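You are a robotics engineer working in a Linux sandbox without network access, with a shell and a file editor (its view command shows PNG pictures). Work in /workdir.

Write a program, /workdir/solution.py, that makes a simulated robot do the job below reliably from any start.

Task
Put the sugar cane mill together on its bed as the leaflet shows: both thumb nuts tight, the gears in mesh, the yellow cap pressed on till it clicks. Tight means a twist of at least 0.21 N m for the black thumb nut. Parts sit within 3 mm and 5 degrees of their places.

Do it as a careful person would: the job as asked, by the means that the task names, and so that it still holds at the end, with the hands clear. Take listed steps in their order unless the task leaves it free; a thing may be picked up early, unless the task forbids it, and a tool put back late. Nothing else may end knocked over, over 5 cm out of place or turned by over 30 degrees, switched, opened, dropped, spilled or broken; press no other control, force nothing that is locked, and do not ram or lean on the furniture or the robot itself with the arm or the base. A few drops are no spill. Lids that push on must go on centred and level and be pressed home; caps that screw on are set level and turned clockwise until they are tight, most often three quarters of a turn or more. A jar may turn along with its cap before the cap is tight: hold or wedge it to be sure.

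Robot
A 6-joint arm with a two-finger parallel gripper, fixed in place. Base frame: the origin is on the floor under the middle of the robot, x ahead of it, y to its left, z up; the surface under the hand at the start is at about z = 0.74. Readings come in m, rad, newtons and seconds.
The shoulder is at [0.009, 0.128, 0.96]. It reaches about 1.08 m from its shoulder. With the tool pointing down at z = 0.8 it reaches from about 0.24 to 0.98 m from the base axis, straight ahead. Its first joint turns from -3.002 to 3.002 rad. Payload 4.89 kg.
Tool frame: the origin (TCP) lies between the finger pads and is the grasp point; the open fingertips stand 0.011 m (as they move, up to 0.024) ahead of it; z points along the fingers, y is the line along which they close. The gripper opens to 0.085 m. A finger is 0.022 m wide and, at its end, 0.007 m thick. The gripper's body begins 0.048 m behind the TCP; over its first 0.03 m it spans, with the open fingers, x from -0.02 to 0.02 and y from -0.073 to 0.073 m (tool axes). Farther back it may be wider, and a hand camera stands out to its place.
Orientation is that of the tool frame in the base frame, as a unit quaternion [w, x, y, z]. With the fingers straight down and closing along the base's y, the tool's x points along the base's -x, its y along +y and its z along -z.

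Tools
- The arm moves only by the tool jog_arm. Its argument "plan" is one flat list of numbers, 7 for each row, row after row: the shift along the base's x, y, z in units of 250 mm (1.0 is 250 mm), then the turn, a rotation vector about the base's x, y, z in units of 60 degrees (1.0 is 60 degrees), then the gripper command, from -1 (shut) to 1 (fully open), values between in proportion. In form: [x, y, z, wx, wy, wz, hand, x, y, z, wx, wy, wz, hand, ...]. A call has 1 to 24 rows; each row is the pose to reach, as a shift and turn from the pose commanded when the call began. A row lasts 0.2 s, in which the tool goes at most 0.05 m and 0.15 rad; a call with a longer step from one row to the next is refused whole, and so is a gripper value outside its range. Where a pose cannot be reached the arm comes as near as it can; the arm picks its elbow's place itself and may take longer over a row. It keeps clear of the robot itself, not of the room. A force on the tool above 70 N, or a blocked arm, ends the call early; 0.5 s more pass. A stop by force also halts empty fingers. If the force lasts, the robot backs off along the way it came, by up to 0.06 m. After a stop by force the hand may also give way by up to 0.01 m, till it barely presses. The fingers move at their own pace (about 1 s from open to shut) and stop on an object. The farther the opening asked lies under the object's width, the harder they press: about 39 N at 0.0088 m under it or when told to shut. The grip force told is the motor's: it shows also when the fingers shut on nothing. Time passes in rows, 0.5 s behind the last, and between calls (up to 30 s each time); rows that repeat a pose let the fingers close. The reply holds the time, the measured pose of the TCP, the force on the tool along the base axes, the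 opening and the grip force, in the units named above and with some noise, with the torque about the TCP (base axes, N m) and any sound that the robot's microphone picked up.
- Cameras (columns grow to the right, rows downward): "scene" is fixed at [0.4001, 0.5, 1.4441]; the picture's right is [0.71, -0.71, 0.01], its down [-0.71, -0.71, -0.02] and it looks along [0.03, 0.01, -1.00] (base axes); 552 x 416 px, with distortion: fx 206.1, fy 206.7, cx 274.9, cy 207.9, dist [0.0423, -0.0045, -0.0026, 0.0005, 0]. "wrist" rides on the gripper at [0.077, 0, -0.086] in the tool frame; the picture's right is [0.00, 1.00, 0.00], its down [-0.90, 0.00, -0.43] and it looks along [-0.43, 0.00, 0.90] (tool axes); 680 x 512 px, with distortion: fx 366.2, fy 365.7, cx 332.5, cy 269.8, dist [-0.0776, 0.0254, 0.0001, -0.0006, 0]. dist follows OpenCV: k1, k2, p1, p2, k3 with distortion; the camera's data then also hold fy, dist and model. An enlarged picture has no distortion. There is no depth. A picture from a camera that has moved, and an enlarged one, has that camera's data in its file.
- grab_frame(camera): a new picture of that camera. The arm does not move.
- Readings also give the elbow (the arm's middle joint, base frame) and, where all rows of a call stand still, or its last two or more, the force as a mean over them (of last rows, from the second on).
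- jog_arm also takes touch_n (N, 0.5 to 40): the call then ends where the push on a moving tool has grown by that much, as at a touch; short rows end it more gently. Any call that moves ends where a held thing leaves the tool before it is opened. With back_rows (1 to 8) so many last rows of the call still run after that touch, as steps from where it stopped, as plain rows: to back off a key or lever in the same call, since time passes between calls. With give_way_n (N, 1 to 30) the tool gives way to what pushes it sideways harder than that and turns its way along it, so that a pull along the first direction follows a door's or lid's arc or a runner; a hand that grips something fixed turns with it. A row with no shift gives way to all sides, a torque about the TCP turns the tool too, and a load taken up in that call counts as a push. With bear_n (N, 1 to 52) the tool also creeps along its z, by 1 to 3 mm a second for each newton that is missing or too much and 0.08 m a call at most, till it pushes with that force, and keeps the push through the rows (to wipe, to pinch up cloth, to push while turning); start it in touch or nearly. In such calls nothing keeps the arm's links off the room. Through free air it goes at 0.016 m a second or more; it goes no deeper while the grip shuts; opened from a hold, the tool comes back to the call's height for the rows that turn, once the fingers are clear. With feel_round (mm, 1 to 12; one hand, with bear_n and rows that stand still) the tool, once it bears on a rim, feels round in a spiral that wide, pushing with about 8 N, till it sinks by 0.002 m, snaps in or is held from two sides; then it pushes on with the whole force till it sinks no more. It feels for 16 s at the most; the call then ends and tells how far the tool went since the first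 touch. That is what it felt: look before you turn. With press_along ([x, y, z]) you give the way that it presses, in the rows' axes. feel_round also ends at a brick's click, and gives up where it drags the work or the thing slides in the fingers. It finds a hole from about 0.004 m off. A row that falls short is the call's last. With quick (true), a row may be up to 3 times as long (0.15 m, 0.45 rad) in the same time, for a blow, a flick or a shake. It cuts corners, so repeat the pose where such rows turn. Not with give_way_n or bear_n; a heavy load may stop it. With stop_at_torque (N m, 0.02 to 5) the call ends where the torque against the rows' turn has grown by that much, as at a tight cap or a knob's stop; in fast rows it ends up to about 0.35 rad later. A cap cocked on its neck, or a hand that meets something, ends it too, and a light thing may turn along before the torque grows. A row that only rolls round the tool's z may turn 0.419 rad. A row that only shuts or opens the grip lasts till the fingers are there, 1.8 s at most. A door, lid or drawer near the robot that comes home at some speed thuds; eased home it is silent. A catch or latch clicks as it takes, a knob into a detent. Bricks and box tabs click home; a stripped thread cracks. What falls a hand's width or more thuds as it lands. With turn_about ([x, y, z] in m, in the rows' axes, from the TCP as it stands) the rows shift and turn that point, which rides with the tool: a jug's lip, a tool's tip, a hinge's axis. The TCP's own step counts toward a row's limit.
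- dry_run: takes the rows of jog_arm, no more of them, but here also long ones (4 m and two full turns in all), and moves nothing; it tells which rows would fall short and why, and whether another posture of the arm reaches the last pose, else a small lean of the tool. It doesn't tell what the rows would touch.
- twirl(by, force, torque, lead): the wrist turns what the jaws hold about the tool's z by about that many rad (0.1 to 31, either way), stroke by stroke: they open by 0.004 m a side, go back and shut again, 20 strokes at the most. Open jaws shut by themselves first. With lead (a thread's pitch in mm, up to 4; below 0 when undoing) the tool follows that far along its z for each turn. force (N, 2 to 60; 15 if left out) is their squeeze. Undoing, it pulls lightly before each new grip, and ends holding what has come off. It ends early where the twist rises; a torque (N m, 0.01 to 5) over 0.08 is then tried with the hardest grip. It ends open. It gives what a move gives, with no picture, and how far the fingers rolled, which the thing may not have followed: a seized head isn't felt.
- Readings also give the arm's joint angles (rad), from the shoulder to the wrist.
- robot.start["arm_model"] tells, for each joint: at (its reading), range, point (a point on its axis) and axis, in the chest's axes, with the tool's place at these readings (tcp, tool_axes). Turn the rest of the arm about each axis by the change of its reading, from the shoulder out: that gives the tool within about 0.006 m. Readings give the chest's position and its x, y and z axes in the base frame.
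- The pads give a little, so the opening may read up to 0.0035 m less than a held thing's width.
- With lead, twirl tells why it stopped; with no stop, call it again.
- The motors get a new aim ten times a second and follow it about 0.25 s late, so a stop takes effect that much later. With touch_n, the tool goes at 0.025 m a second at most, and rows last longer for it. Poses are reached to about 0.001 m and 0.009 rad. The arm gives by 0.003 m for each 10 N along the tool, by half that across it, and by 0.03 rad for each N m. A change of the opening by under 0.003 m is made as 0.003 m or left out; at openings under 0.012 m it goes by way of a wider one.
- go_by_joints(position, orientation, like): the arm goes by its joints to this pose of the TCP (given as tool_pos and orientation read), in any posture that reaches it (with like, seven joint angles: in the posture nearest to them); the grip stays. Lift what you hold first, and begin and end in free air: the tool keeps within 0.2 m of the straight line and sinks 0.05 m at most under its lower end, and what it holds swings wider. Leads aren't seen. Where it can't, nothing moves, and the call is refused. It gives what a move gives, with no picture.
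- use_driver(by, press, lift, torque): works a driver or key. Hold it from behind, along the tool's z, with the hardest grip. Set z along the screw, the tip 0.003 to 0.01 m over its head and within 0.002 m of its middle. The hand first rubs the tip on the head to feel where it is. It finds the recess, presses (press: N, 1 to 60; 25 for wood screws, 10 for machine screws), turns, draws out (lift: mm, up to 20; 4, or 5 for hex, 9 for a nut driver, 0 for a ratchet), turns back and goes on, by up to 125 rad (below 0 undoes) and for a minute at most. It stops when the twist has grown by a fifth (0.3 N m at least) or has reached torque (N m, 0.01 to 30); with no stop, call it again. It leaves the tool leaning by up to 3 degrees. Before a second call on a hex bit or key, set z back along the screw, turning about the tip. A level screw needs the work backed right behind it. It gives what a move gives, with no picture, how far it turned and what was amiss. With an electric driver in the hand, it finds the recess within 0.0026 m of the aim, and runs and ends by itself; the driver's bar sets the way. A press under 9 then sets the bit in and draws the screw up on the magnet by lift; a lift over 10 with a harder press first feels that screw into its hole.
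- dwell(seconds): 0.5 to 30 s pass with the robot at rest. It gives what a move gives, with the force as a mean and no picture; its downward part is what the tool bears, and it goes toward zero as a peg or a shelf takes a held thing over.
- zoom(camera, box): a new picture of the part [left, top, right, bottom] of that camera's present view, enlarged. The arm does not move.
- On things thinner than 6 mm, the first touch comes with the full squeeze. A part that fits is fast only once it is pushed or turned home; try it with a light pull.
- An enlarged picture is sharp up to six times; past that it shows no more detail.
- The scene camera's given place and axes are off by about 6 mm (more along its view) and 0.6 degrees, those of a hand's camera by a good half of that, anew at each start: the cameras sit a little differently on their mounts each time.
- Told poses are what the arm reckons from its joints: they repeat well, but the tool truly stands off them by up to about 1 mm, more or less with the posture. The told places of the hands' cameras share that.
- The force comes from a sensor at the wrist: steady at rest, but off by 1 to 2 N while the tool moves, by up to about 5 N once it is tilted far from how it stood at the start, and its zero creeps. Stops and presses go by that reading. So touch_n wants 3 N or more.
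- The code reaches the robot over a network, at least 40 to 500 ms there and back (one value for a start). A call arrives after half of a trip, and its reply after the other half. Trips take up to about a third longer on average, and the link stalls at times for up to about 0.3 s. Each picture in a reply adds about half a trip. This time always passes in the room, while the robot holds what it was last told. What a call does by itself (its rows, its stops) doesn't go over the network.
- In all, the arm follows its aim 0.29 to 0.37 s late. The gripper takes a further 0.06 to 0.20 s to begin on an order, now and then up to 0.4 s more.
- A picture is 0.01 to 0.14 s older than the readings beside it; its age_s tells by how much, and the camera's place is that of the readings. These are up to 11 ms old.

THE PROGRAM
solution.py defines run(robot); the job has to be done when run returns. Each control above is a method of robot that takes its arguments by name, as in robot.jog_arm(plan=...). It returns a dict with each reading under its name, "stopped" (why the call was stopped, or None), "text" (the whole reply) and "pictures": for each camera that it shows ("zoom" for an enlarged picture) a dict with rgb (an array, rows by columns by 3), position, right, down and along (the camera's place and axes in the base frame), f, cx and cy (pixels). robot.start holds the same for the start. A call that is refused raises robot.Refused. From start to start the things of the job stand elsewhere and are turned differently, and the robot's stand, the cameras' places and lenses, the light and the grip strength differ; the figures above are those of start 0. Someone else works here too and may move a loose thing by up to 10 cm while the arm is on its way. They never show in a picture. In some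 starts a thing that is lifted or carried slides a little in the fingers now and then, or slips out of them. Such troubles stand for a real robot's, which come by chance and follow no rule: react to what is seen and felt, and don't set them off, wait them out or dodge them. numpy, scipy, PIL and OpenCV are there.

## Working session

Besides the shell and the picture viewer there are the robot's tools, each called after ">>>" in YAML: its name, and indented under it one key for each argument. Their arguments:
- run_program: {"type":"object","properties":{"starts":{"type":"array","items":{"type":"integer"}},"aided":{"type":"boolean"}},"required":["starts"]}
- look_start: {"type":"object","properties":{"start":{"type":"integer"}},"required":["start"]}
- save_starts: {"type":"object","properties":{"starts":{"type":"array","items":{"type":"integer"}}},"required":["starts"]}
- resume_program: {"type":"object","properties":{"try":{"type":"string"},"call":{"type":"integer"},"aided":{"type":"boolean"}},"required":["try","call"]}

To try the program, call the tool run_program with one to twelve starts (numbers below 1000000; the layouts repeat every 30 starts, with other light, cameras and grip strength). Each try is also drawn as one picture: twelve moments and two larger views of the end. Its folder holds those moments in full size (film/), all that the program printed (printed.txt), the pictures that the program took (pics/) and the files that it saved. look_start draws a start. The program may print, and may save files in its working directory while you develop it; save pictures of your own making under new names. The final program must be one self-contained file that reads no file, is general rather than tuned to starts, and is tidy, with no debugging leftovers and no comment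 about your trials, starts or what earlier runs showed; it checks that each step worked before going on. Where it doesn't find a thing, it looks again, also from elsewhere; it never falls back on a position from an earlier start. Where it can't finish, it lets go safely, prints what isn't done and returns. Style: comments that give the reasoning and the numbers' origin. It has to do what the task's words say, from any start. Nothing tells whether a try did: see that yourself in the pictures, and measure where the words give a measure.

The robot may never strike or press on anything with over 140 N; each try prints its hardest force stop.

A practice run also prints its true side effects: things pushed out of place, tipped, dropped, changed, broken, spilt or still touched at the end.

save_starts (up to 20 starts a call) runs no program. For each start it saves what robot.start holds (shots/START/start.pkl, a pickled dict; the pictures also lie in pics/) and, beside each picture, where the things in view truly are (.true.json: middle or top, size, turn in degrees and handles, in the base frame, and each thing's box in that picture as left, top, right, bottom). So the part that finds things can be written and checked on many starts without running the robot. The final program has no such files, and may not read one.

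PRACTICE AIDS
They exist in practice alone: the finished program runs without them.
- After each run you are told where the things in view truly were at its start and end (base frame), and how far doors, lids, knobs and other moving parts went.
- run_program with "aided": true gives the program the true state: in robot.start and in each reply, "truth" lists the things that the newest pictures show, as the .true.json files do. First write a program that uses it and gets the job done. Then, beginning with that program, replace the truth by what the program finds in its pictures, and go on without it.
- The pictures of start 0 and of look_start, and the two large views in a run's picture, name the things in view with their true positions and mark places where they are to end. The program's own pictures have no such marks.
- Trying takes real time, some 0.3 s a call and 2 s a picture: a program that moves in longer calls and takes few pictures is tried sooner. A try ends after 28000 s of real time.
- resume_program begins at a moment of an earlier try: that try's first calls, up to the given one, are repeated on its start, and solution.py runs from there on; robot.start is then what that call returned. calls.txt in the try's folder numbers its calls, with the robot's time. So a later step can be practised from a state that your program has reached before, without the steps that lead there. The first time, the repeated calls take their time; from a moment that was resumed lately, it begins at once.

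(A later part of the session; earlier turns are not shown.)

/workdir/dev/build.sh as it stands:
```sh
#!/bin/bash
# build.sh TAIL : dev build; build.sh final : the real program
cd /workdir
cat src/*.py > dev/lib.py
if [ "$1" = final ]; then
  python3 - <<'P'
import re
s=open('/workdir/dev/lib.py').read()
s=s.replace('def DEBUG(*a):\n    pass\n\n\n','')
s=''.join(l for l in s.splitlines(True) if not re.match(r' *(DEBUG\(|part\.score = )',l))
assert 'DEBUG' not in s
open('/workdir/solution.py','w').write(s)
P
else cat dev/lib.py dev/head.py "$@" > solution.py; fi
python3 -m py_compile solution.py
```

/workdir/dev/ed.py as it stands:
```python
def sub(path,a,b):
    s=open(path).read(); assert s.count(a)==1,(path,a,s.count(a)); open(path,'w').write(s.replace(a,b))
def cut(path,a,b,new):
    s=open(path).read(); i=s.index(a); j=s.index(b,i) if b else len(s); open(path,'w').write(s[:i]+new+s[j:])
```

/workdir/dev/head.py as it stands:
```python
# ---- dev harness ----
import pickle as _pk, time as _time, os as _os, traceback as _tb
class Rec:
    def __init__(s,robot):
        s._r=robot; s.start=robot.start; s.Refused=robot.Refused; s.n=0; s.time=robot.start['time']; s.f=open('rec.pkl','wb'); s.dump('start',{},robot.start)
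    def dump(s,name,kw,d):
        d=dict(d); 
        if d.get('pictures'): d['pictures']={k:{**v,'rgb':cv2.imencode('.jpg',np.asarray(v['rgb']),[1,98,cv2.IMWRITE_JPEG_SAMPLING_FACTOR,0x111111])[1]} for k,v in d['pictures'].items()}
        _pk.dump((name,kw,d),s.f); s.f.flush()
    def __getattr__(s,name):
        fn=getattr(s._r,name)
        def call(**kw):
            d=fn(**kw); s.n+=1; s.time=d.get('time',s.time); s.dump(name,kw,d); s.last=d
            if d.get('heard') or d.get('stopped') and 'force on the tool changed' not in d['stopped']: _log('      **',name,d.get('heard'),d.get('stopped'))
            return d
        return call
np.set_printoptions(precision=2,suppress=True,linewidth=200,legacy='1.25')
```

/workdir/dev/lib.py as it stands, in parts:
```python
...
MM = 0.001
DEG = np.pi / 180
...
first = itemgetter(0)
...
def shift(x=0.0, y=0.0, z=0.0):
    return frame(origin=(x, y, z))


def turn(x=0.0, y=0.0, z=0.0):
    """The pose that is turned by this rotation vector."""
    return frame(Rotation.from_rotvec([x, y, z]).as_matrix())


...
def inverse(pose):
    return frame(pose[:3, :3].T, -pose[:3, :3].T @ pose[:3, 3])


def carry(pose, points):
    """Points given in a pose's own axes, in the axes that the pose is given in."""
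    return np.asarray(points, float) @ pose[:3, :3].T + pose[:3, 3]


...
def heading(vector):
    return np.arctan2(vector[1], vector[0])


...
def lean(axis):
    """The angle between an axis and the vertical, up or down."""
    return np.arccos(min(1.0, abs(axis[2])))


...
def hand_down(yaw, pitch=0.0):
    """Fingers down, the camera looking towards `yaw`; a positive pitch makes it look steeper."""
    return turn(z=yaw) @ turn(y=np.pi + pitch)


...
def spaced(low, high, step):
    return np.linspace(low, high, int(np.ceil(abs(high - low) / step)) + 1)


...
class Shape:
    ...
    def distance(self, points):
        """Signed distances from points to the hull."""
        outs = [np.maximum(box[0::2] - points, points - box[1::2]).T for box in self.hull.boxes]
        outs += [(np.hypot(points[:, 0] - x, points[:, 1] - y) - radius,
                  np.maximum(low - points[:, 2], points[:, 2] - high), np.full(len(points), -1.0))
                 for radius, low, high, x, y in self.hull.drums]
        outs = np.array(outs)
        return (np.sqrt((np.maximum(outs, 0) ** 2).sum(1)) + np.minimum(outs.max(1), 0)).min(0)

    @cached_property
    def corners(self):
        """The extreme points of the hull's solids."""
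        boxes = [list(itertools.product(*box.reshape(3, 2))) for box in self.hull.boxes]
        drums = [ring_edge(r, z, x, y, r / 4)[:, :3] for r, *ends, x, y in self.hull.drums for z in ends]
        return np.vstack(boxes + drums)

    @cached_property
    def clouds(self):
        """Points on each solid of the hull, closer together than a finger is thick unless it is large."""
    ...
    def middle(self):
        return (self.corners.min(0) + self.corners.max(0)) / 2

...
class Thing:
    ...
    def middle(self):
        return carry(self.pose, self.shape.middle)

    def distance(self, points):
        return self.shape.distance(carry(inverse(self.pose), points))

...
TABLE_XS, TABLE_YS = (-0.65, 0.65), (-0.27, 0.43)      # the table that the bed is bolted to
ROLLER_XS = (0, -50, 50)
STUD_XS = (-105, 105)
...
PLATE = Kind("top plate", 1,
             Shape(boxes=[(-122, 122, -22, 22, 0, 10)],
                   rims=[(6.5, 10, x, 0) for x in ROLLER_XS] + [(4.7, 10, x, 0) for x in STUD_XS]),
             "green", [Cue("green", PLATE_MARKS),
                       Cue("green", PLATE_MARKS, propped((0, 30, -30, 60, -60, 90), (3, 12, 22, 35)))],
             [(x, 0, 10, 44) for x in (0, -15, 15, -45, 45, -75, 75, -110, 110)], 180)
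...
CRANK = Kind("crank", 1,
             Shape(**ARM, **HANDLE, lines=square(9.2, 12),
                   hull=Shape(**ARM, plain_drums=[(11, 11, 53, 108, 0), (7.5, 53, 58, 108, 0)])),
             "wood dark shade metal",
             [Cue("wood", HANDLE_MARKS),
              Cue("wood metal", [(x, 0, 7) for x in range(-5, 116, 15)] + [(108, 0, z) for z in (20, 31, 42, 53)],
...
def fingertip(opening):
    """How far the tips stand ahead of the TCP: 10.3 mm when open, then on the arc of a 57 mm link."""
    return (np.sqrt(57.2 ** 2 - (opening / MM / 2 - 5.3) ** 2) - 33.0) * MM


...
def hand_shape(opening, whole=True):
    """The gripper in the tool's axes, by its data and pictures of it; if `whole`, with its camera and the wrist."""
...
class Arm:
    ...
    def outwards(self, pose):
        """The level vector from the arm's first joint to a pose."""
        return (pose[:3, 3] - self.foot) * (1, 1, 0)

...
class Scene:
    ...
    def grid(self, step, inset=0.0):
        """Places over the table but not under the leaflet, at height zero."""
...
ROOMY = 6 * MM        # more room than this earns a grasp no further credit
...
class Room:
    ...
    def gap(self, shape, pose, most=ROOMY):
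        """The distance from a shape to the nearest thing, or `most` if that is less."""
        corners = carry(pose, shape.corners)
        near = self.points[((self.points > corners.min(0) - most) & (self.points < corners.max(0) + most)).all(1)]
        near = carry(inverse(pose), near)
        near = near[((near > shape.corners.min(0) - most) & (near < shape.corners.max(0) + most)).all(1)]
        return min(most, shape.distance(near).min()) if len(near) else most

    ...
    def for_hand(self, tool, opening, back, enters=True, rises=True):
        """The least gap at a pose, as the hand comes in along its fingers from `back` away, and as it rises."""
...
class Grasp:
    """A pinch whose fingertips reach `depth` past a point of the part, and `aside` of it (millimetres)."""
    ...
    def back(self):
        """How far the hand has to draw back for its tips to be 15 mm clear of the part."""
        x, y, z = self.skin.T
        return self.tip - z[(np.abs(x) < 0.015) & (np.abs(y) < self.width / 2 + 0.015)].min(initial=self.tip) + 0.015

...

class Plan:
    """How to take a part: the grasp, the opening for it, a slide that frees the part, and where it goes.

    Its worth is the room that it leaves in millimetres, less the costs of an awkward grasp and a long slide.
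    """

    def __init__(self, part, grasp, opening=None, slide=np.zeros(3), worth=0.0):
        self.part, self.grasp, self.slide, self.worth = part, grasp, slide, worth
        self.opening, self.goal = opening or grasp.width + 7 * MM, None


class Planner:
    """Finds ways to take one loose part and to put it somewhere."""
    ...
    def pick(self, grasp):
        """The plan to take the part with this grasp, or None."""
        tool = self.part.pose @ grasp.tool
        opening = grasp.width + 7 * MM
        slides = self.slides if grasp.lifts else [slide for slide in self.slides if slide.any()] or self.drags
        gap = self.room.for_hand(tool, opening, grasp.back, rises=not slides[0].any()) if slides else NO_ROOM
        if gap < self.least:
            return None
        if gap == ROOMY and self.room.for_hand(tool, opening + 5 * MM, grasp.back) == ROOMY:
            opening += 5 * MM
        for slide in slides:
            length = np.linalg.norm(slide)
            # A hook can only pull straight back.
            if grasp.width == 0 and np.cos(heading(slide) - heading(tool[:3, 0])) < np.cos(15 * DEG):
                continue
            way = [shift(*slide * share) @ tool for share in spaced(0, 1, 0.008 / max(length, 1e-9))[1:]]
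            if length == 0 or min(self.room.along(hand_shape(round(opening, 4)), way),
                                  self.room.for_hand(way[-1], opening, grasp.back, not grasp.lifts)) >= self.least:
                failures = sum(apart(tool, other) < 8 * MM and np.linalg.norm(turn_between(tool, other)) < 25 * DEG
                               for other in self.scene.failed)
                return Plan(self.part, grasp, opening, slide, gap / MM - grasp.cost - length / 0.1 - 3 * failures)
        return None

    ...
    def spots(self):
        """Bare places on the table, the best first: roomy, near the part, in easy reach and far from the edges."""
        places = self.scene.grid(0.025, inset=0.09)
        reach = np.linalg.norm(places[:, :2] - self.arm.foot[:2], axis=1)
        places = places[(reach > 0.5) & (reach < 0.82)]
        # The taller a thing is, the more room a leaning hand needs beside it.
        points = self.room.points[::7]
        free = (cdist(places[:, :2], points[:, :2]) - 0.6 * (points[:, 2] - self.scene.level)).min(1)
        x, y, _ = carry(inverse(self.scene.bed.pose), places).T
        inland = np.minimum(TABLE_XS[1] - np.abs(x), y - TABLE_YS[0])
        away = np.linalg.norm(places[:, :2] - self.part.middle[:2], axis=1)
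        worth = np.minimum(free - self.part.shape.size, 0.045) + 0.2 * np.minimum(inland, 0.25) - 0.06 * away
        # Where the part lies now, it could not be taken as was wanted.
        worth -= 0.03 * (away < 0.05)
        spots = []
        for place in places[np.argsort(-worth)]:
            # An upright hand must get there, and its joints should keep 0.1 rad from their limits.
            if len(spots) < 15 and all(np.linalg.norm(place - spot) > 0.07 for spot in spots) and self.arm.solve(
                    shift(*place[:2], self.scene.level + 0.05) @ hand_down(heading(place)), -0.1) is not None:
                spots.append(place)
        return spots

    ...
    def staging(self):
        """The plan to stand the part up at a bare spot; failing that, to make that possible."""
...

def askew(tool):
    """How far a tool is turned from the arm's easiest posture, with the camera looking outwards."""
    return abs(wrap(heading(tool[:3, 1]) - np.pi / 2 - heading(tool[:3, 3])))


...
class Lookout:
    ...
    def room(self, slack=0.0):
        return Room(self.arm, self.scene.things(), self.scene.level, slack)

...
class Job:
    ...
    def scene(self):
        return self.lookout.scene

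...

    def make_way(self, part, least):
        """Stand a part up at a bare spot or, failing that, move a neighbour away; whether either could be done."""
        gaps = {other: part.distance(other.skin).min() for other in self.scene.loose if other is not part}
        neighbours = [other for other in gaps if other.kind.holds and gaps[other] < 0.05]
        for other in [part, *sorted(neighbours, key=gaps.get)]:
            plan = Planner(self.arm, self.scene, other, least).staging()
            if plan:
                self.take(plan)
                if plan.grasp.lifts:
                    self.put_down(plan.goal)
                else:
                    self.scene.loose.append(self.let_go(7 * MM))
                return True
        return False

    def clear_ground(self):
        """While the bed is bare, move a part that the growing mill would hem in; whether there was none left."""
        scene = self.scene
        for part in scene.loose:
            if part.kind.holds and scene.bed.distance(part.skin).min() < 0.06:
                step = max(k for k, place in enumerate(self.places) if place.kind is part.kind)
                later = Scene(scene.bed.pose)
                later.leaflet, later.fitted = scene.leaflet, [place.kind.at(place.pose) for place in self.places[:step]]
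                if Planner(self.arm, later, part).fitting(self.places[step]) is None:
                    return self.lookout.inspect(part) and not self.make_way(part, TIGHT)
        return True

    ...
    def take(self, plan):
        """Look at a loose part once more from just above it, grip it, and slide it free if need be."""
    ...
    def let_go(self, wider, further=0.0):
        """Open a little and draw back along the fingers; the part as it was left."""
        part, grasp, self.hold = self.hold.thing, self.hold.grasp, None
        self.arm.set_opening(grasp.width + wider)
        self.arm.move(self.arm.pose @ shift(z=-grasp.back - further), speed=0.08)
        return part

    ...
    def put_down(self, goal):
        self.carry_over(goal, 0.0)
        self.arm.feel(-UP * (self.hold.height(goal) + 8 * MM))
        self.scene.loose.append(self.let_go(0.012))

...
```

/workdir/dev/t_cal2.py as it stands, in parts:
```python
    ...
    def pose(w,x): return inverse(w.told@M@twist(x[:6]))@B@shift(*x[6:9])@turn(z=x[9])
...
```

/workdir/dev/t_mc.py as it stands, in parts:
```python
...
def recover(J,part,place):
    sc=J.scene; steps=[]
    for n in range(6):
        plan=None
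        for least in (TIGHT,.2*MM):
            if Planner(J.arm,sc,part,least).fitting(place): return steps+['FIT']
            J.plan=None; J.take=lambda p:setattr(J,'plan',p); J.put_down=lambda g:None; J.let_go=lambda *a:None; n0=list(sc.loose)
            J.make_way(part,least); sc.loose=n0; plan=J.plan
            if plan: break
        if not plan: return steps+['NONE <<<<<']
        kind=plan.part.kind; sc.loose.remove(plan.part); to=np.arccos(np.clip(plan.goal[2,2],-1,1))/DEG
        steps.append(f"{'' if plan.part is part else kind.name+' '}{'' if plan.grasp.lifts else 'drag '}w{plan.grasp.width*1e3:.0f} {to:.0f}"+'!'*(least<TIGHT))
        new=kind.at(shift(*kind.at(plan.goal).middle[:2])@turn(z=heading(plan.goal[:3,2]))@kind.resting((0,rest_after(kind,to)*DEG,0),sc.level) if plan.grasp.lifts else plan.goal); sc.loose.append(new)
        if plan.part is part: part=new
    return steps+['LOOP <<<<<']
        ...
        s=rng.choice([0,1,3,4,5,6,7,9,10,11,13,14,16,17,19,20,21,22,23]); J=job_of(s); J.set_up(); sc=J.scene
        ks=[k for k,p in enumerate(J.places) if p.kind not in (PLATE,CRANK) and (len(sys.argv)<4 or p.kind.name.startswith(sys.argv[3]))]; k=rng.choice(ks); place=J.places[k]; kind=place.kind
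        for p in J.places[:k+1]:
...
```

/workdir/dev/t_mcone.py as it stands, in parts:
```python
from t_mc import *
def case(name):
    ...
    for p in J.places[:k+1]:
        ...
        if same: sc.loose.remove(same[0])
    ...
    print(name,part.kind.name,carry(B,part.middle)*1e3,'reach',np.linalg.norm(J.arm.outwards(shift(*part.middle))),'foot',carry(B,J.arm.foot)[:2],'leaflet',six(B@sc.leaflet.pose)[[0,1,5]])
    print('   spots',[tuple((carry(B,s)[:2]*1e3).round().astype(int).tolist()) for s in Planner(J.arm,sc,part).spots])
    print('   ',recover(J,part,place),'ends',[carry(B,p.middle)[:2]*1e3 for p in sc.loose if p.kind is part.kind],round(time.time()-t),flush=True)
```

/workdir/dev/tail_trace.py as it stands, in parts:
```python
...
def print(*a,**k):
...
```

```bash
cd /workdir/dev && python - <<'E'
from ed import *
p='../src/70_plan.py'
sub(p,'''        # The taller a thing is, the more room a leaning hand needs beside it.
        points = self.room.points[::7]
''','''        # The taller a thing is, the more room a leaning hand needs beside it. The mill counts as fully built.
        mill = carry(self.scene.bed.pose, [(x * MM, 0, 0.16) for x in ROLLER_XS + STUD_XS])
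        points = np.vstack([self.room.points[::7], mill])
''')
sub('t_mc.py',"if p.kind not in (PLATE,CRANK) and (len","if (len")
E
cat ../src/*.py > lib.py
export OMP_NUM_THREADS=1 OPENBLAS_NUM_THREADS=1 && (WIDE=1 timeout 560 python t_mc.py 105 600 > /tmp/mc105.txt 2>&1 & WIDE=2 timeout 560 python t_mc.py 106 600 > /tmp/mc106.txt 2>&1; wait); wc -l /tmp/mc10[56].txt; grep -H '<<' /tmp/mc10[56].txt; cat /tmp/mc10[56].txt | awk -F"'" 'NF>8'
```

```text
  264 /tmp/mc105.txt
  291 /tmp/mc106.txt
  555 total
/tmp/mc105.txt:52 lay 9 step 9 top plate 0 [-247.  113.  -29.] [0. 0. 1.] 22 ['NONE <<<<<']
/tmp/mc105.txt:83 lay 11 step 11 thumb nut 90 [88. 22. 15.] [-0.3  0.9  0. ] 1 ['NONE <<<<<']
/tmp/mc105.txt:158 lay 14 step 2 bush 65 [-106.   58.  -22.] [-0.8  0.5  0.4] 51 ['side roller w46 0', 'NONE <<<<<']
/tmp/mc105.txt:195 lay 13 step 9 top plate 0 [-22.  57. -29.] [0. 0. 1.] 8 ['crank w16 0', 'NONE <<<<<']
/tmp/mc105.txt:197 lay 7 step 9 top plate 0 [ 31.  73. -29.] [0. 0. 1.] 3 ['NONE <<<<<']
/tmp/mc106.txt:175 lay 13 step 1 bush 65 [-80.  68. -22.] [-0.9  0.1  0.4] 47 ['side roller w46 0', 'NONE <<<<<']
18 lay 0 step 2 bush 180 [148.  53. -24.] [-0.  0. -1.] 20 ['w18 140', 'w28 90', 'w28 0', 'FIT']
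233 lay 20 step 3 bush 180 [ -81. -104.  -24.] [ 0. -0. -1.] 17 ['w18 140', 'w18 90', 'w28 0', 'FIT']
235 lay 0 step 10 thumb nut 180 [-34.  71. -26.] [ 0. -0. -1.] 9 ['w30 140', 'w30 90', 'w30 0', 'FIT']
2 lay 17 step 2 bush 65 [97. 23. 12.] [-0.3 -0.8  0.4] 14 ['w28 140', 'w28 90', 'w28 0', 'FIT']
51 lay 19 step 10 thumb nut 180 [109. 154. -26.] [ 0. -0. -1.] 9 ['w30 140', 'w30 90', 'w30 0', 'FIT']
```

```bash
cd /workdir/dev && OMP_NUM_THREADS=1 python t_case.py 105_52 105_158 105_195 105_197 106_175 105_83 103_7 103_17 103_189
```

```text
105_52 top plate r 0.94 over 6.0 slides 1 [(0, 432, 0, 0), (90, 228, 0, 0)]
105_158 bush r 0.79 over 0.8 slides 12 [(0, 84, 0, 0), (40, 132, 0, 0), (90, 133, 0, 0), (180, 0, 0, 0)]
105_195 top plate r 0.81 over -5.0 slides 0 [(0, 432, 0, 0), (90, 228, 0, 0)]
105_197 top plate r 0.8 over -5.0 slides 0 [(0, 432, 0, 0), (90, 228, 0, 0)]
106_175 bush r 0.84 over 6.0 slides 1 [(0, 84, 0, 0), (40, 132, 0, 0), (90, 133, 0, 0), (180, 0, 0, 0)]
105_83 thumb nut r 0.74 over -5.6 slides 0 [(0, 8, 0, 0), (40, 96, 0, 0), (90, 165, 0, 0), (180, 0, 0, 0)]
103_7 thumb nut r 0.63 over 4.1 slides 1 [(0, 8, 0, 0), (40, 96, 0, 0), (90, 165, 0, 0), (180, 0, 0, 0)]
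103_17 bush r 0.6 over 5.0 slides 1 [(0, 84, 0, 0), (40, 132, 0, 0), (90, 133, 0, 0), (180, 0, 0, 0)]
103_189 thumb nut r 0.69 over 3.7 slides 1 [(0, 176, 0, 0), (40, 220, 0, 0), (90, 112, 0, 0), (180, 0, 0, 0)]
```

View /tmp/a.png

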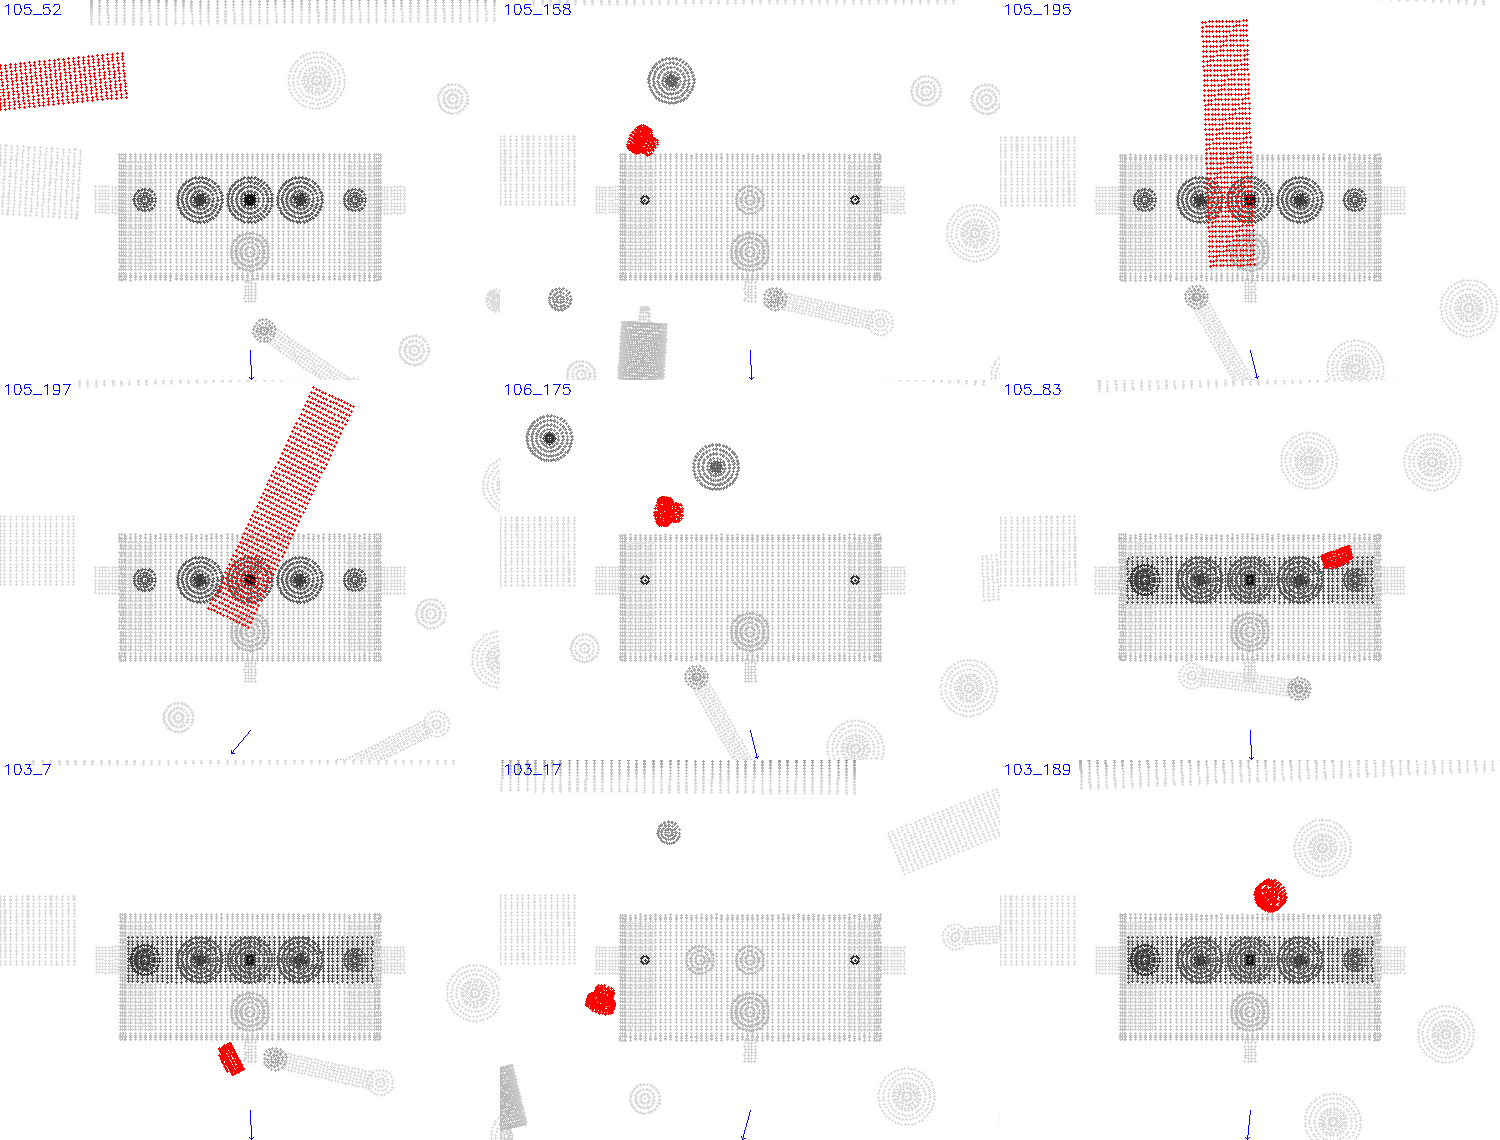

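```bash
cd /workdir/dev && cp -r ../src src_bak9 && python - <<'E'
from ed import *
p='../src/70_plan.py'
sub(p,'''class Plan:
''','''def shoves(part, way):
    """Ways to set the shut fingers behind a part, upright first, to push it along the level unit vector `way`."""
    hand, tip, skin = hand_shape(7 * MM), fingertip(0), part.skin
    leans = [(0, 0), *itertools.product((20 * DEG, 40 * DEG), np.arange(4) * np.pi / 2)]
    for (tilt, towards), yaw in itertools.product(leans, np.arange(4) * np.pi / 2):
        axes = turn(z=heading(way) + towards) @ turn(y=tilt) @ hand_down(yaw) @ shift(z=-tip)
        tool = shift(*part.middle[:2], skin[:, 2].min() + 3 * MM - carry(axes, hand.corners)[:, 2].min()) @ axes
        while hand.distance(carry(inverse(tool), skin)).min() < 2.5 * MM:
            tool = shift(*-way * MM) @ tool
        yield Grasp(part.kind, (0, 0, 0), 0, inverse(part.pose) @ tool, tip / MM, lifts=False)


class Plan:
''')
cut(p,'''    @cached_property
    def drags(self):''','''        gap = self.room.for_hand(tool, opening, grasp.back, rises''','''    def clear_ways(self, angle, gap):
        """The level shifts, by centimetres up to 16, that take the part along `angle` with this gap all round."""
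        ways = spaced(0.01, 0.16, 0.01)[:, None] * (np.cos(angle), np.sin(angle), 0)
        return list(itertools.takewhile(
            lambda way: self.room.gap(self.part.shape, shift(*way) @ self.part.pose) >= gap, ways))

    @cached_property
    def drags(self):
        """Level shifts, the best first, that bring a part in from beyond the reach of an upright hand."""
        out, found = self.arm.outwards(shift(*self.part.middle)), []
        for angle in heading(-out) + np.arange(-5, 6) * 12 * DEG if np.linalg.norm(out) > 0.85 else ():
            clear = self.clear_ways(angle, ROOMY)
            if len(clear) > 3:
                found.append((np.linalg.norm(out + clear[-2]), clear[-2]))
        return [drag for _, drag in sorted(found, key=first)]

    def pick(self, grasp, slides=None):
        """The plan to take the part with this grasp and the first of the slides that has room, or None."""
        tool = self.part.pose @ grasp.tool
        opening = grasp.width + 7 * MM
        if slides is None:
            slides = self.slides if grasp.lifts else [slide for slide in self.slides if slide.any()] or self.drags
            # A hook can only pull straight back.
            slides = [slide for slide in slides
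                      if grasp.width or np.cos(heading(slide) - heading(tool[:3, 0])) >= np.cos(15 * DEG)]
''')
sub(p,'''            # A hook can only pull straight back.
            if grasp.width == 0 and np.cos(heading(slide) - heading(tool[:3, 0])) < np.cos(15 * DEG):
                continue
''','')
cut(p,'''    @cached_property
    def spots(self):''','''        spots = []
''','''    def handiness(self, places):
        """How good places are for the part to lie at: roomy, far from the table's edges and near to where it is."""
        # The taller a thing is, the more room a leaning hand needs beside it. The mill counts as fully built.
        mill = carry(self.scene.bed.pose, [(x * MM, 0, 0.16) for x in ROLLER_XS + STUD_XS])
        points = np.vstack([self.room.points[::7], mill])
        free = (cdist(places[:, :2], points[:, :2]) - 0.6 * (points[:, 2] - self.scene.level)).min(1)
        x, y, _ = carry(inverse(self.scene.bed.pose), places).T
        inland = np.minimum(TABLE_XS[1] - np.abs(x), y - TABLE_YS[0])
        away = np.linalg.norm(places[:, :2] - self.part.middle[:2], axis=1)
        return np.minimum(free - self.part.shape.size, 0.045) + 0.2 * np.minimum(inland, 0.25) - 0.06 * away

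    @cached_property
    def spots(self):
        """Bare places on the table within easy reach, the handiest first."""
        places = self.scene.grid(0.025, inset=0.09)
        reach = np.linalg.norm(places[:, :2] - self.arm.foot[:2], axis=1)
        places = places[(reach > 0.5) & (reach < 0.82)]
        # Where the part lies now, it could not be taken as was wanted.
        worth = self.handiness(places) - 0.03 * (np.linalg.norm((places - self.part.middle)[:, :2], axis=1) < 0.05)
''')
sub(p,'''

def askew(tool):''','''
    def shoving(self):
        """The plan to push a low part that cannot be pinched at all to a handier place, or None."""
        part = self.part
        least = min(self.room.gap(part.shape, part.pose), 1 * MM) - 0.6 * MM
        ways = [self.clear_ways(angle, least) for angle in heading(self.scene.bed.pose[:3, 0]) + np.arange(24) * 15 * DEG]
        options = []
        for slides in filter(None, ways) if np.ptp(part.skin[:, 2]) < 0.05 else ():
            here, *there = self.handiness(part.middle + np.vstack([np.zeros(3), slides]))
            # Each bit of the way may let the part roll aside, so a short push is worth more.
            gains = [(worth - here - 0.1 * np.linalg.norm(slide), slide) for worth, slide in zip(there, slides)]
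            gains = sorted((gain for gain in gains if gain[0] > 3 * MM), key=first, reverse=True)
            options += [(gains[0][0], [slide for _, slide in gains])] if gains else []
        plans = (self.pick(grasp, slides) for _, slides in sorted(options, key=first, reverse=True)
                 for grasp in shoves(part, slides[0] / np.linalg.norm(slides[0])))
        return next(filter(None, plans), None)


def askew(tool):''')
p='../src/90_job.py'
cut(p,'''    def make_way(self, part, least):''','''    def clear_ground''','''    def make_way(self, part, least):
        """Stand a part up at a bare spot, or else move a neighbour away, or else shove it; whether any was done."""
        gaps = {other: part.distance(other.skin).min() for other in self.scene.loose if other is not part}
        neighbours = sorted((other for other in gaps if other.kind.holds and gaps[other] < 0.05), key=gaps.get)
        plans = (Planner(self.arm, self.scene, other, least).staging() for other in [part, *neighbours])
        plan = next(filter(None, plans), None) or Planner(self.arm, self.scene, part, least).shoving()
        if plan:
            self.take(plan)
            if plan.grasp.lifts:
                self.put_down(plan.goal)
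            else:
                self.scene.loose.append(self.let_go(7 * MM))
        return plan is not None

''')
sub('t_mc.py',"        kind=plan.part.kind;","        if plan.goal is None: plan.goal=shift(*plan.slide)@plan.part.pose; steps.append(f'SHOVE {(sc.bed.pose[:3,:3].T@plan.slide*1e3).round()[:2]} lean {lean((plan.part.pose@plan.grasp.tool)[:3,2])/DEG:.0f}')\n        kind=plan.part.kind;")
sub('t_mcone.py',"    print('   spots'","    0 and print('   spots'")
E
cat ../src/*.py > lib.py
export OMP_NUM_THREADS=1; (python t_mcone.py 101_124 105_52 105_158 106_175 105_83 105_195 > /tmp/o1 2>&1 & python t_mcone.py 103_7 103_17 103_56 103_91 103_189  >/tmp/o2 2>&1; wait); cat /tmp/o1 /tmp/o2
```

```text
101_124 gear [-28.65  60.29 -23.  ] reach 0.7913008803047731 foot [ 0.04 -0.73] leaflet [ -6.14 196.22   0.16]
    ['NONE <<<<<'] ends [array([-28.65,  60.29])] 78
105_52 top plate [-247.15  112.56  -29.  ] reach 0.9369301307471418 foot [ 0.04 -0.78] leaflet [ 51.3  177.26   0.49]
    ['SHOVE [-17.  10.] lean 0', 'drag w0 0', 'SHOVE [-39.  10.] lean 0', 'drag w0 0', 'SHOVE [-61.  35.] lean 20', 'drag w0 0', 'SHOVE [-29.   8.] lean 20', 'drag w0 0', 'NONE <<<<<'] ends [array([-392.71,  175.68])] 116
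105_158 bush [-105.88   57.71  -21.72] reach 0.7995220054803556 foot [ 0.04 -0.73] leaflet [ -6.14 196.22   0.16]
    ['side roller w46 0', 'SHOVE [-50.   0.] lean 20', 'drag w0 65', 'w28 40', 'FIT'] ends [array([-168.87, -175.01]), array([311.07,  -6.63])] 64
106_175 bush [-80.28  67.89 -21.72] reach 0.8420093664971976 foot [ 0.2  -0.73] leaflet [ 23.75 209.12  -3.38]
    ['side roller w46 0', 'SHOVE [-77.  21.] lean 0', 'drag w0 65!', 'w28 0', 'FIT'] ends [array([-165.36,  -68.34]), array([-377.16,   99.59]), array([311.07, -80.99])] 66
105_83 thumb nut [87.56 21.66 14.75] reach 0.7502982398466075 foot [ 0.04 -0.73] leaflet [ 59.3  198.06   2.33]
    ['NONE <<<<<'] ends [array([87.56, 21.66])] 8
105_195 top plate [-21.69  56.57 -29.  ] reach 0.8136685052654108 foot [ 0.2  -0.73] leaflet [ 23.75 209.12  -3.38]
    ['crank w16 0', 'NONE <<<<<'] ends [array([-21.69,  56.57])] 67
103_7 thumb nut [-19.86 -99.81 -19.25] reach 0.6310948389130165 foot [ 0.04 -0.73] leaflet [ -6.14 196.22   0.16]
    ['crank w16 0', 'NONE <<<<<'] ends [array([-19.86, -99.81])] 44
103_17 bush [-147.6   -38.52  -21.72] reach 0.5899577503142864 foot [-0.16 -0.63] leaflet [-105.31  167.99   -0.46]
    ['NONE <<<<<'] ends [array([-147.6 ,  -38.52])] 55
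103_56 thumb nut [-21.05 -98.7  -21.83] reach 0.6612702236438289 foot [-0.05 -0.76] leaflet [ 34.85 208.89  -2.11]
    ['NONE <<<<<'] ends [array([  67.58, -157.08]), array([-21.05, -98.7 ])] 48
103_91 bush [ 23.87 -92.85 -24.  ] reach 0.596493500710182 foot [-0.24 -0.63] leaflet [ 31.86 197.85  -0.84]
    ['crank w16 0', 'NONE <<<<<'] ends [array([-210.43, -184.97]), array([-507.06,  119.26]), array([ 23.87, -92.85])] 110
103_189 thumb nut [ 19.73  63.74 -21.83] reach 0.695680518263418 foot [-0.06 -0.63] leaflet [ 41.63 180.31   2.26]
    ['gear w56 0', 'SHOVE [160.  -0.] lean 20', 'drag w0 37', 'w30 0', 'FIT'] ends [array([286.18,  -6.71])] 46
```

```bash
cd /workdir && cp dev/src_bak9/* src/ && diff -r dev/src_bak8 src; cat src/*.py > dev/lib.py; cd dev; export OMP_NUM_THREADS=1; (python t_plan.py 0 1 3 4 5 6 7 > /tmp/o1 2>&1 & python t_plan.py 9 10 11 13 14 16 17 19 > /tmp/o2 2>&1; wait); grep -hv ': fitted' /tmp/o1 /tmp/o2
```

```text
diff -r dev/src_bak8/10_geometry.py src/10_geometry.py
20a21
> from scipy.spatial.distance import cdist
diff -r dev/src_bak8/70_plan.py src/70_plan.py
393c393
<         """Some bare places on the table: near the part, within easy reach and away from the front edge."""
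---
>         """Bare places on the table, the best first: roomy, near the part, in easy reach and far from the edges."""
397,399c397,406
<         free = cKDTree(self.room.points[:, :2]).query(places[:, :2])[0] - self.part.shape.size
<         worth = np.minimum(free, 0.06) - 0.06 * np.linalg.norm(places[:, :2] - self.part.middle[:2], axis=1)
<         worth += 0.2 * np.minimum(carry(inverse(self.scene.bed.pose), places)[:, 1], 0)
---
>         # The taller a thing is, the more room a leaning hand needs beside it. The mill counts as fully built.
>         mill = carry(self.scene.bed.pose, [(x * MM, 0, 0.16) for x in ROLLER_XS + STUD_XS])
>         points = np.vstack([self.room.points[::7], mill])
>         free = (cdist(places[:, :2], points[:, :2]) - 0.6 * (points[:, 2] - self.scene.level)).min(1)
>         x, y, _ = carry(inverse(self.scene.bed.pose), places).T
>         inland = np.minimum(TABLE_XS[1] - np.abs(x), y - TABLE_YS[0])
>         away = np.linalg.norm(places[:, :2] - self.part.middle[:2], axis=1)
>         worth = np.minimum(free - self.part.shape.size, 0.045) + 0.2 * np.minimum(inland, 0.25) - 0.06 * away
>         # Where the part lies now, it could not be taken as was wanted.
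>         worth -= 0.03 * (away < 0.05)
402c409,411
<             if len(spots) < 5 and all(np.linalg.norm(place - spot) > 0.08 for spot in spots):
---
>             # An upright hand must get there, and its joints should keep 0.1 rad from their limits.
>             if len(spots) < 15 and all(np.linalg.norm(place - spot) > 0.07 for spot in spots) and self.arm.solve(
>                     shift(*place[:2], self.scene.level + 0.05) @ hand_down(heading(place)), -0.1) is not None:
== start 0
    stage side roller worth 4.7 lean 5->40 w 46 slide 0 [154, 161, 149, 112, 93, 139, 104, 70, 90, 71]
    stage crank worth 5.2 lean 0->0 w 16 slide 50 [88, 78, 78, 59, 60, 63, 75, 43]
    stage king roller worth 5.3 lean 20->20 w 46 slide 0 [133, 112, 100]
    stage side roller worth 5.8 lean 10->10 w 46 slide 0 [94, 128, 96]
    stage thumb nut worth 5.3 lean 20->20 w 30 slide 0 [52, 43]
   total 45 routing 29
== start 1
    stage strainer worth 5.3 lean 20->20 w 38 slide 0 [64, 62, 62, 74, 42, 42, 78, 62, 72, 43]
    stage side roller worth 6.0 lean 0->0 w 46 slide 0 lying [40, 62, 62, 43]
    stage side roller worth 2.7 lean 50->40 w 46 slide 0 [50, 71]
   total 32 routing 25
== start 3
   total 26 routing 24
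== start 4
    stage crank worth -2.8 lean 30->30 w 22 slide 135 DRAG
    stage cap worth 6.0 lean 0->0 w 22 slide 0 [75, 63, 55, 41, 42]
    stage crank worth 5.5 lean 10->10 w 16 slide 0 [76, 109, 109, 82, 85, 55, 58, 43]
    stage king roller worth 2.7 lean 50->40 w 46 slide 0 [62, 85]
    stage side roller worth 5.8 lean 10->10 w 46 slide 0 [93, 96]
    stage pillar worth 5.3 lean 20->20 w 22 slide 0 [94, 73, 61]
    stage pillar worth 5.8 lean 10->10 w 22 slide 0 [97, 143, 63, 64]
    stage top plate worth 4.5 lean 30->30 w 44 slide 0 [88, 80, 64, 63, 87, 80, 84, 80, 41, 41, 41, 41, 41, 42]
   total 62 routing 30
== start 5
    stage king roller worth 4.5 lean 30->30 w 46 slide 0 lying [63, 91, 92, 44, 42]
    stage king roller worth 2.7 lean 40->50 w 46 slide 0 [111, 120, 84]
    stage side roller worth 5.8 lean 10->10 w 46 slide 0 [109, 76]
    stage top plate worth 3.4 lean 40->40 w 44 slide 0 [158, 135, 42]
    stage gear worth 5.8 lean 10->10 w 24 slide 0 [61, 51, 52]
   total 34 routing 27
== start 6
    stage crank worth 2.4 lean 0->0 w 22 slide 90 [98, 91, 103, 65, 52, 53]
    stage pillar worth 5.3 lean 20->20 w 22 slide 0 [70, 92, 60, 61]
   total 37 routing 27
== start 7
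    fit top plate worth 5.6 lean 0->0 w 44 slide 25 [36, 38, 126, 188, 198]
    stage gear worth 5.3 lean 20->20 w 56 slide 0 [50, 53, 41]
    stage cap worth 5.8 lean 10->10 w 22 slide 0 [40, 43]
   total 40 routing 28
== start 9
    stage side roller worth 5.8 lean 10->10 w 46 slide 0 lying [160, 172, 43]
    stage bush worth 4.5 lean 30->30 w 28 slide 0 [53, 76, 63, 56, 44]
    stage king roller worth 5.3 lean 20->20 w 46 slide 0 [95, 86]
    stage side roller worth 2.7 lean 50->40 w 46 slide 0 [50, 71]
    stage top plate worth 5.3 lean 20->20 w 44 slide 0 [75, 54, 42]
   total 43 routing 27
== start 10
    stage crank worth 4.2 lean 0->0 w 16 slide 60 [52, 43]
    stage side roller worth 2.7 lean 40->50 w 46 slide 0 [51, 82, 70]
    stage side roller worth 5.3 lean 20->20 w 46 slide 0 [79, 99, 70]
    stage top plate worth 3.4 lean 40->40 w 44 slide 0 [171, 195, 207, 219, 205, 41, 42]
   total 44 routing 31
== start 11
    stage crank worth 3.0 lean 0->0 w 22 slide 30 [120, 110, 110, 122, 86, 84, 96, 74, 75]
    stage strainer worth 5.3 lean 20->20 w 38 slide 0 [39, 104, 111, 87, 41, 42]
    stage side roller worth 6.0 lean 0->0 w 46 slide 0 lying [40, 56, 68, 62, 63, 75, 43]
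    stage side roller worth 2.7 lean 50->40 w 46 slide 0 [50, 71]
   total 47 routing 37
== start 13
    stage bush worth 4.5 lean 30->30 w 28 slide 0 [53, 63, 63, 45]
    stage king roller worth 5.3 lean 20->20 w 46 slide 0 [109, 118, 130, 112, 100]
    stage pillar worth 4.5 lean 30->30 w 22 slide 0 [69, 79, 79, 60]
   total 58 routing 33
== start 14
    stage king roller worth 2.6 lean 40->50 w 46 slide 0 [74, 138, 83, 83, 83, 106, 83, 83, 93, 84]
   total 29 routing 27
== start 16
    stage strainer worth 3.1 lean 40->40 w 38 slide 0 [80, 74, 66, 47, 47]
    stage king roller worth 4.1 lean 18->10 w 46 slide 0 lying [70, 70, 69, 49, 50]
    stage king roller worth 2.7 lean 50->40 w 46 slide 0 [50, 97, 85]
    stage side roller worth 5.9 lean 5->10 w 46 slide 0 lying [60, 58, 70, 62, 43]
    stage side roller worth 2.7 lean 50->40 w 46 slide 0 [50, 71]
    fit top plate worth 5.4 lean 0->0 w 44 slide 25 [48, 38, 126, 194, 198]
   total 56 routing 38
== start 17
    stage bush worth 5.8 lean 10->10 w 28 slide 0 [51, 42]
    stage side roller worth 5.8 lean 10->10 w 46 slide 0 [73, 96, 96, 76]
    fit pillar worth 5.7 lean 0->0 w 22 slide 25 [101, 225, 226]
   total 34 routing 27
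== start 19
    stage crank worth 2.2 lean 0->0 w 22 slide 105 [98, 91, 91, 60, 71, 62, 53]
    stage side roller worth 5.8 lean 10->10 w 46 slide 0 lying [64, 63, 75, 55, 43]
    stage side roller worth 5.3 lean 20->20 w 46 slide 0 [153, 177, 96]
    stage side roller worth 2.7 lean 50->40 w 46 slide 0 [50, 71]
    stage pillar worth 5.8 lean 10->10 w 22 slide 0 [90, 92, 112, 112, 93]
    stage pillar worth 5.3 lean 20->20 w 22 slide 0 [94, 85, 61]
   total 57 routing 36
```

```bash
cd /workdir && dev/build.sh final && wc -l solution.py && awk 'length>120' solution.py | wc -l && cp solution.py dev/solution_024.py && python -m pyflakes solution.py 2>&1 | head
```

```text
2252 solution.py
0
python3.13: No module named pyflakes
```

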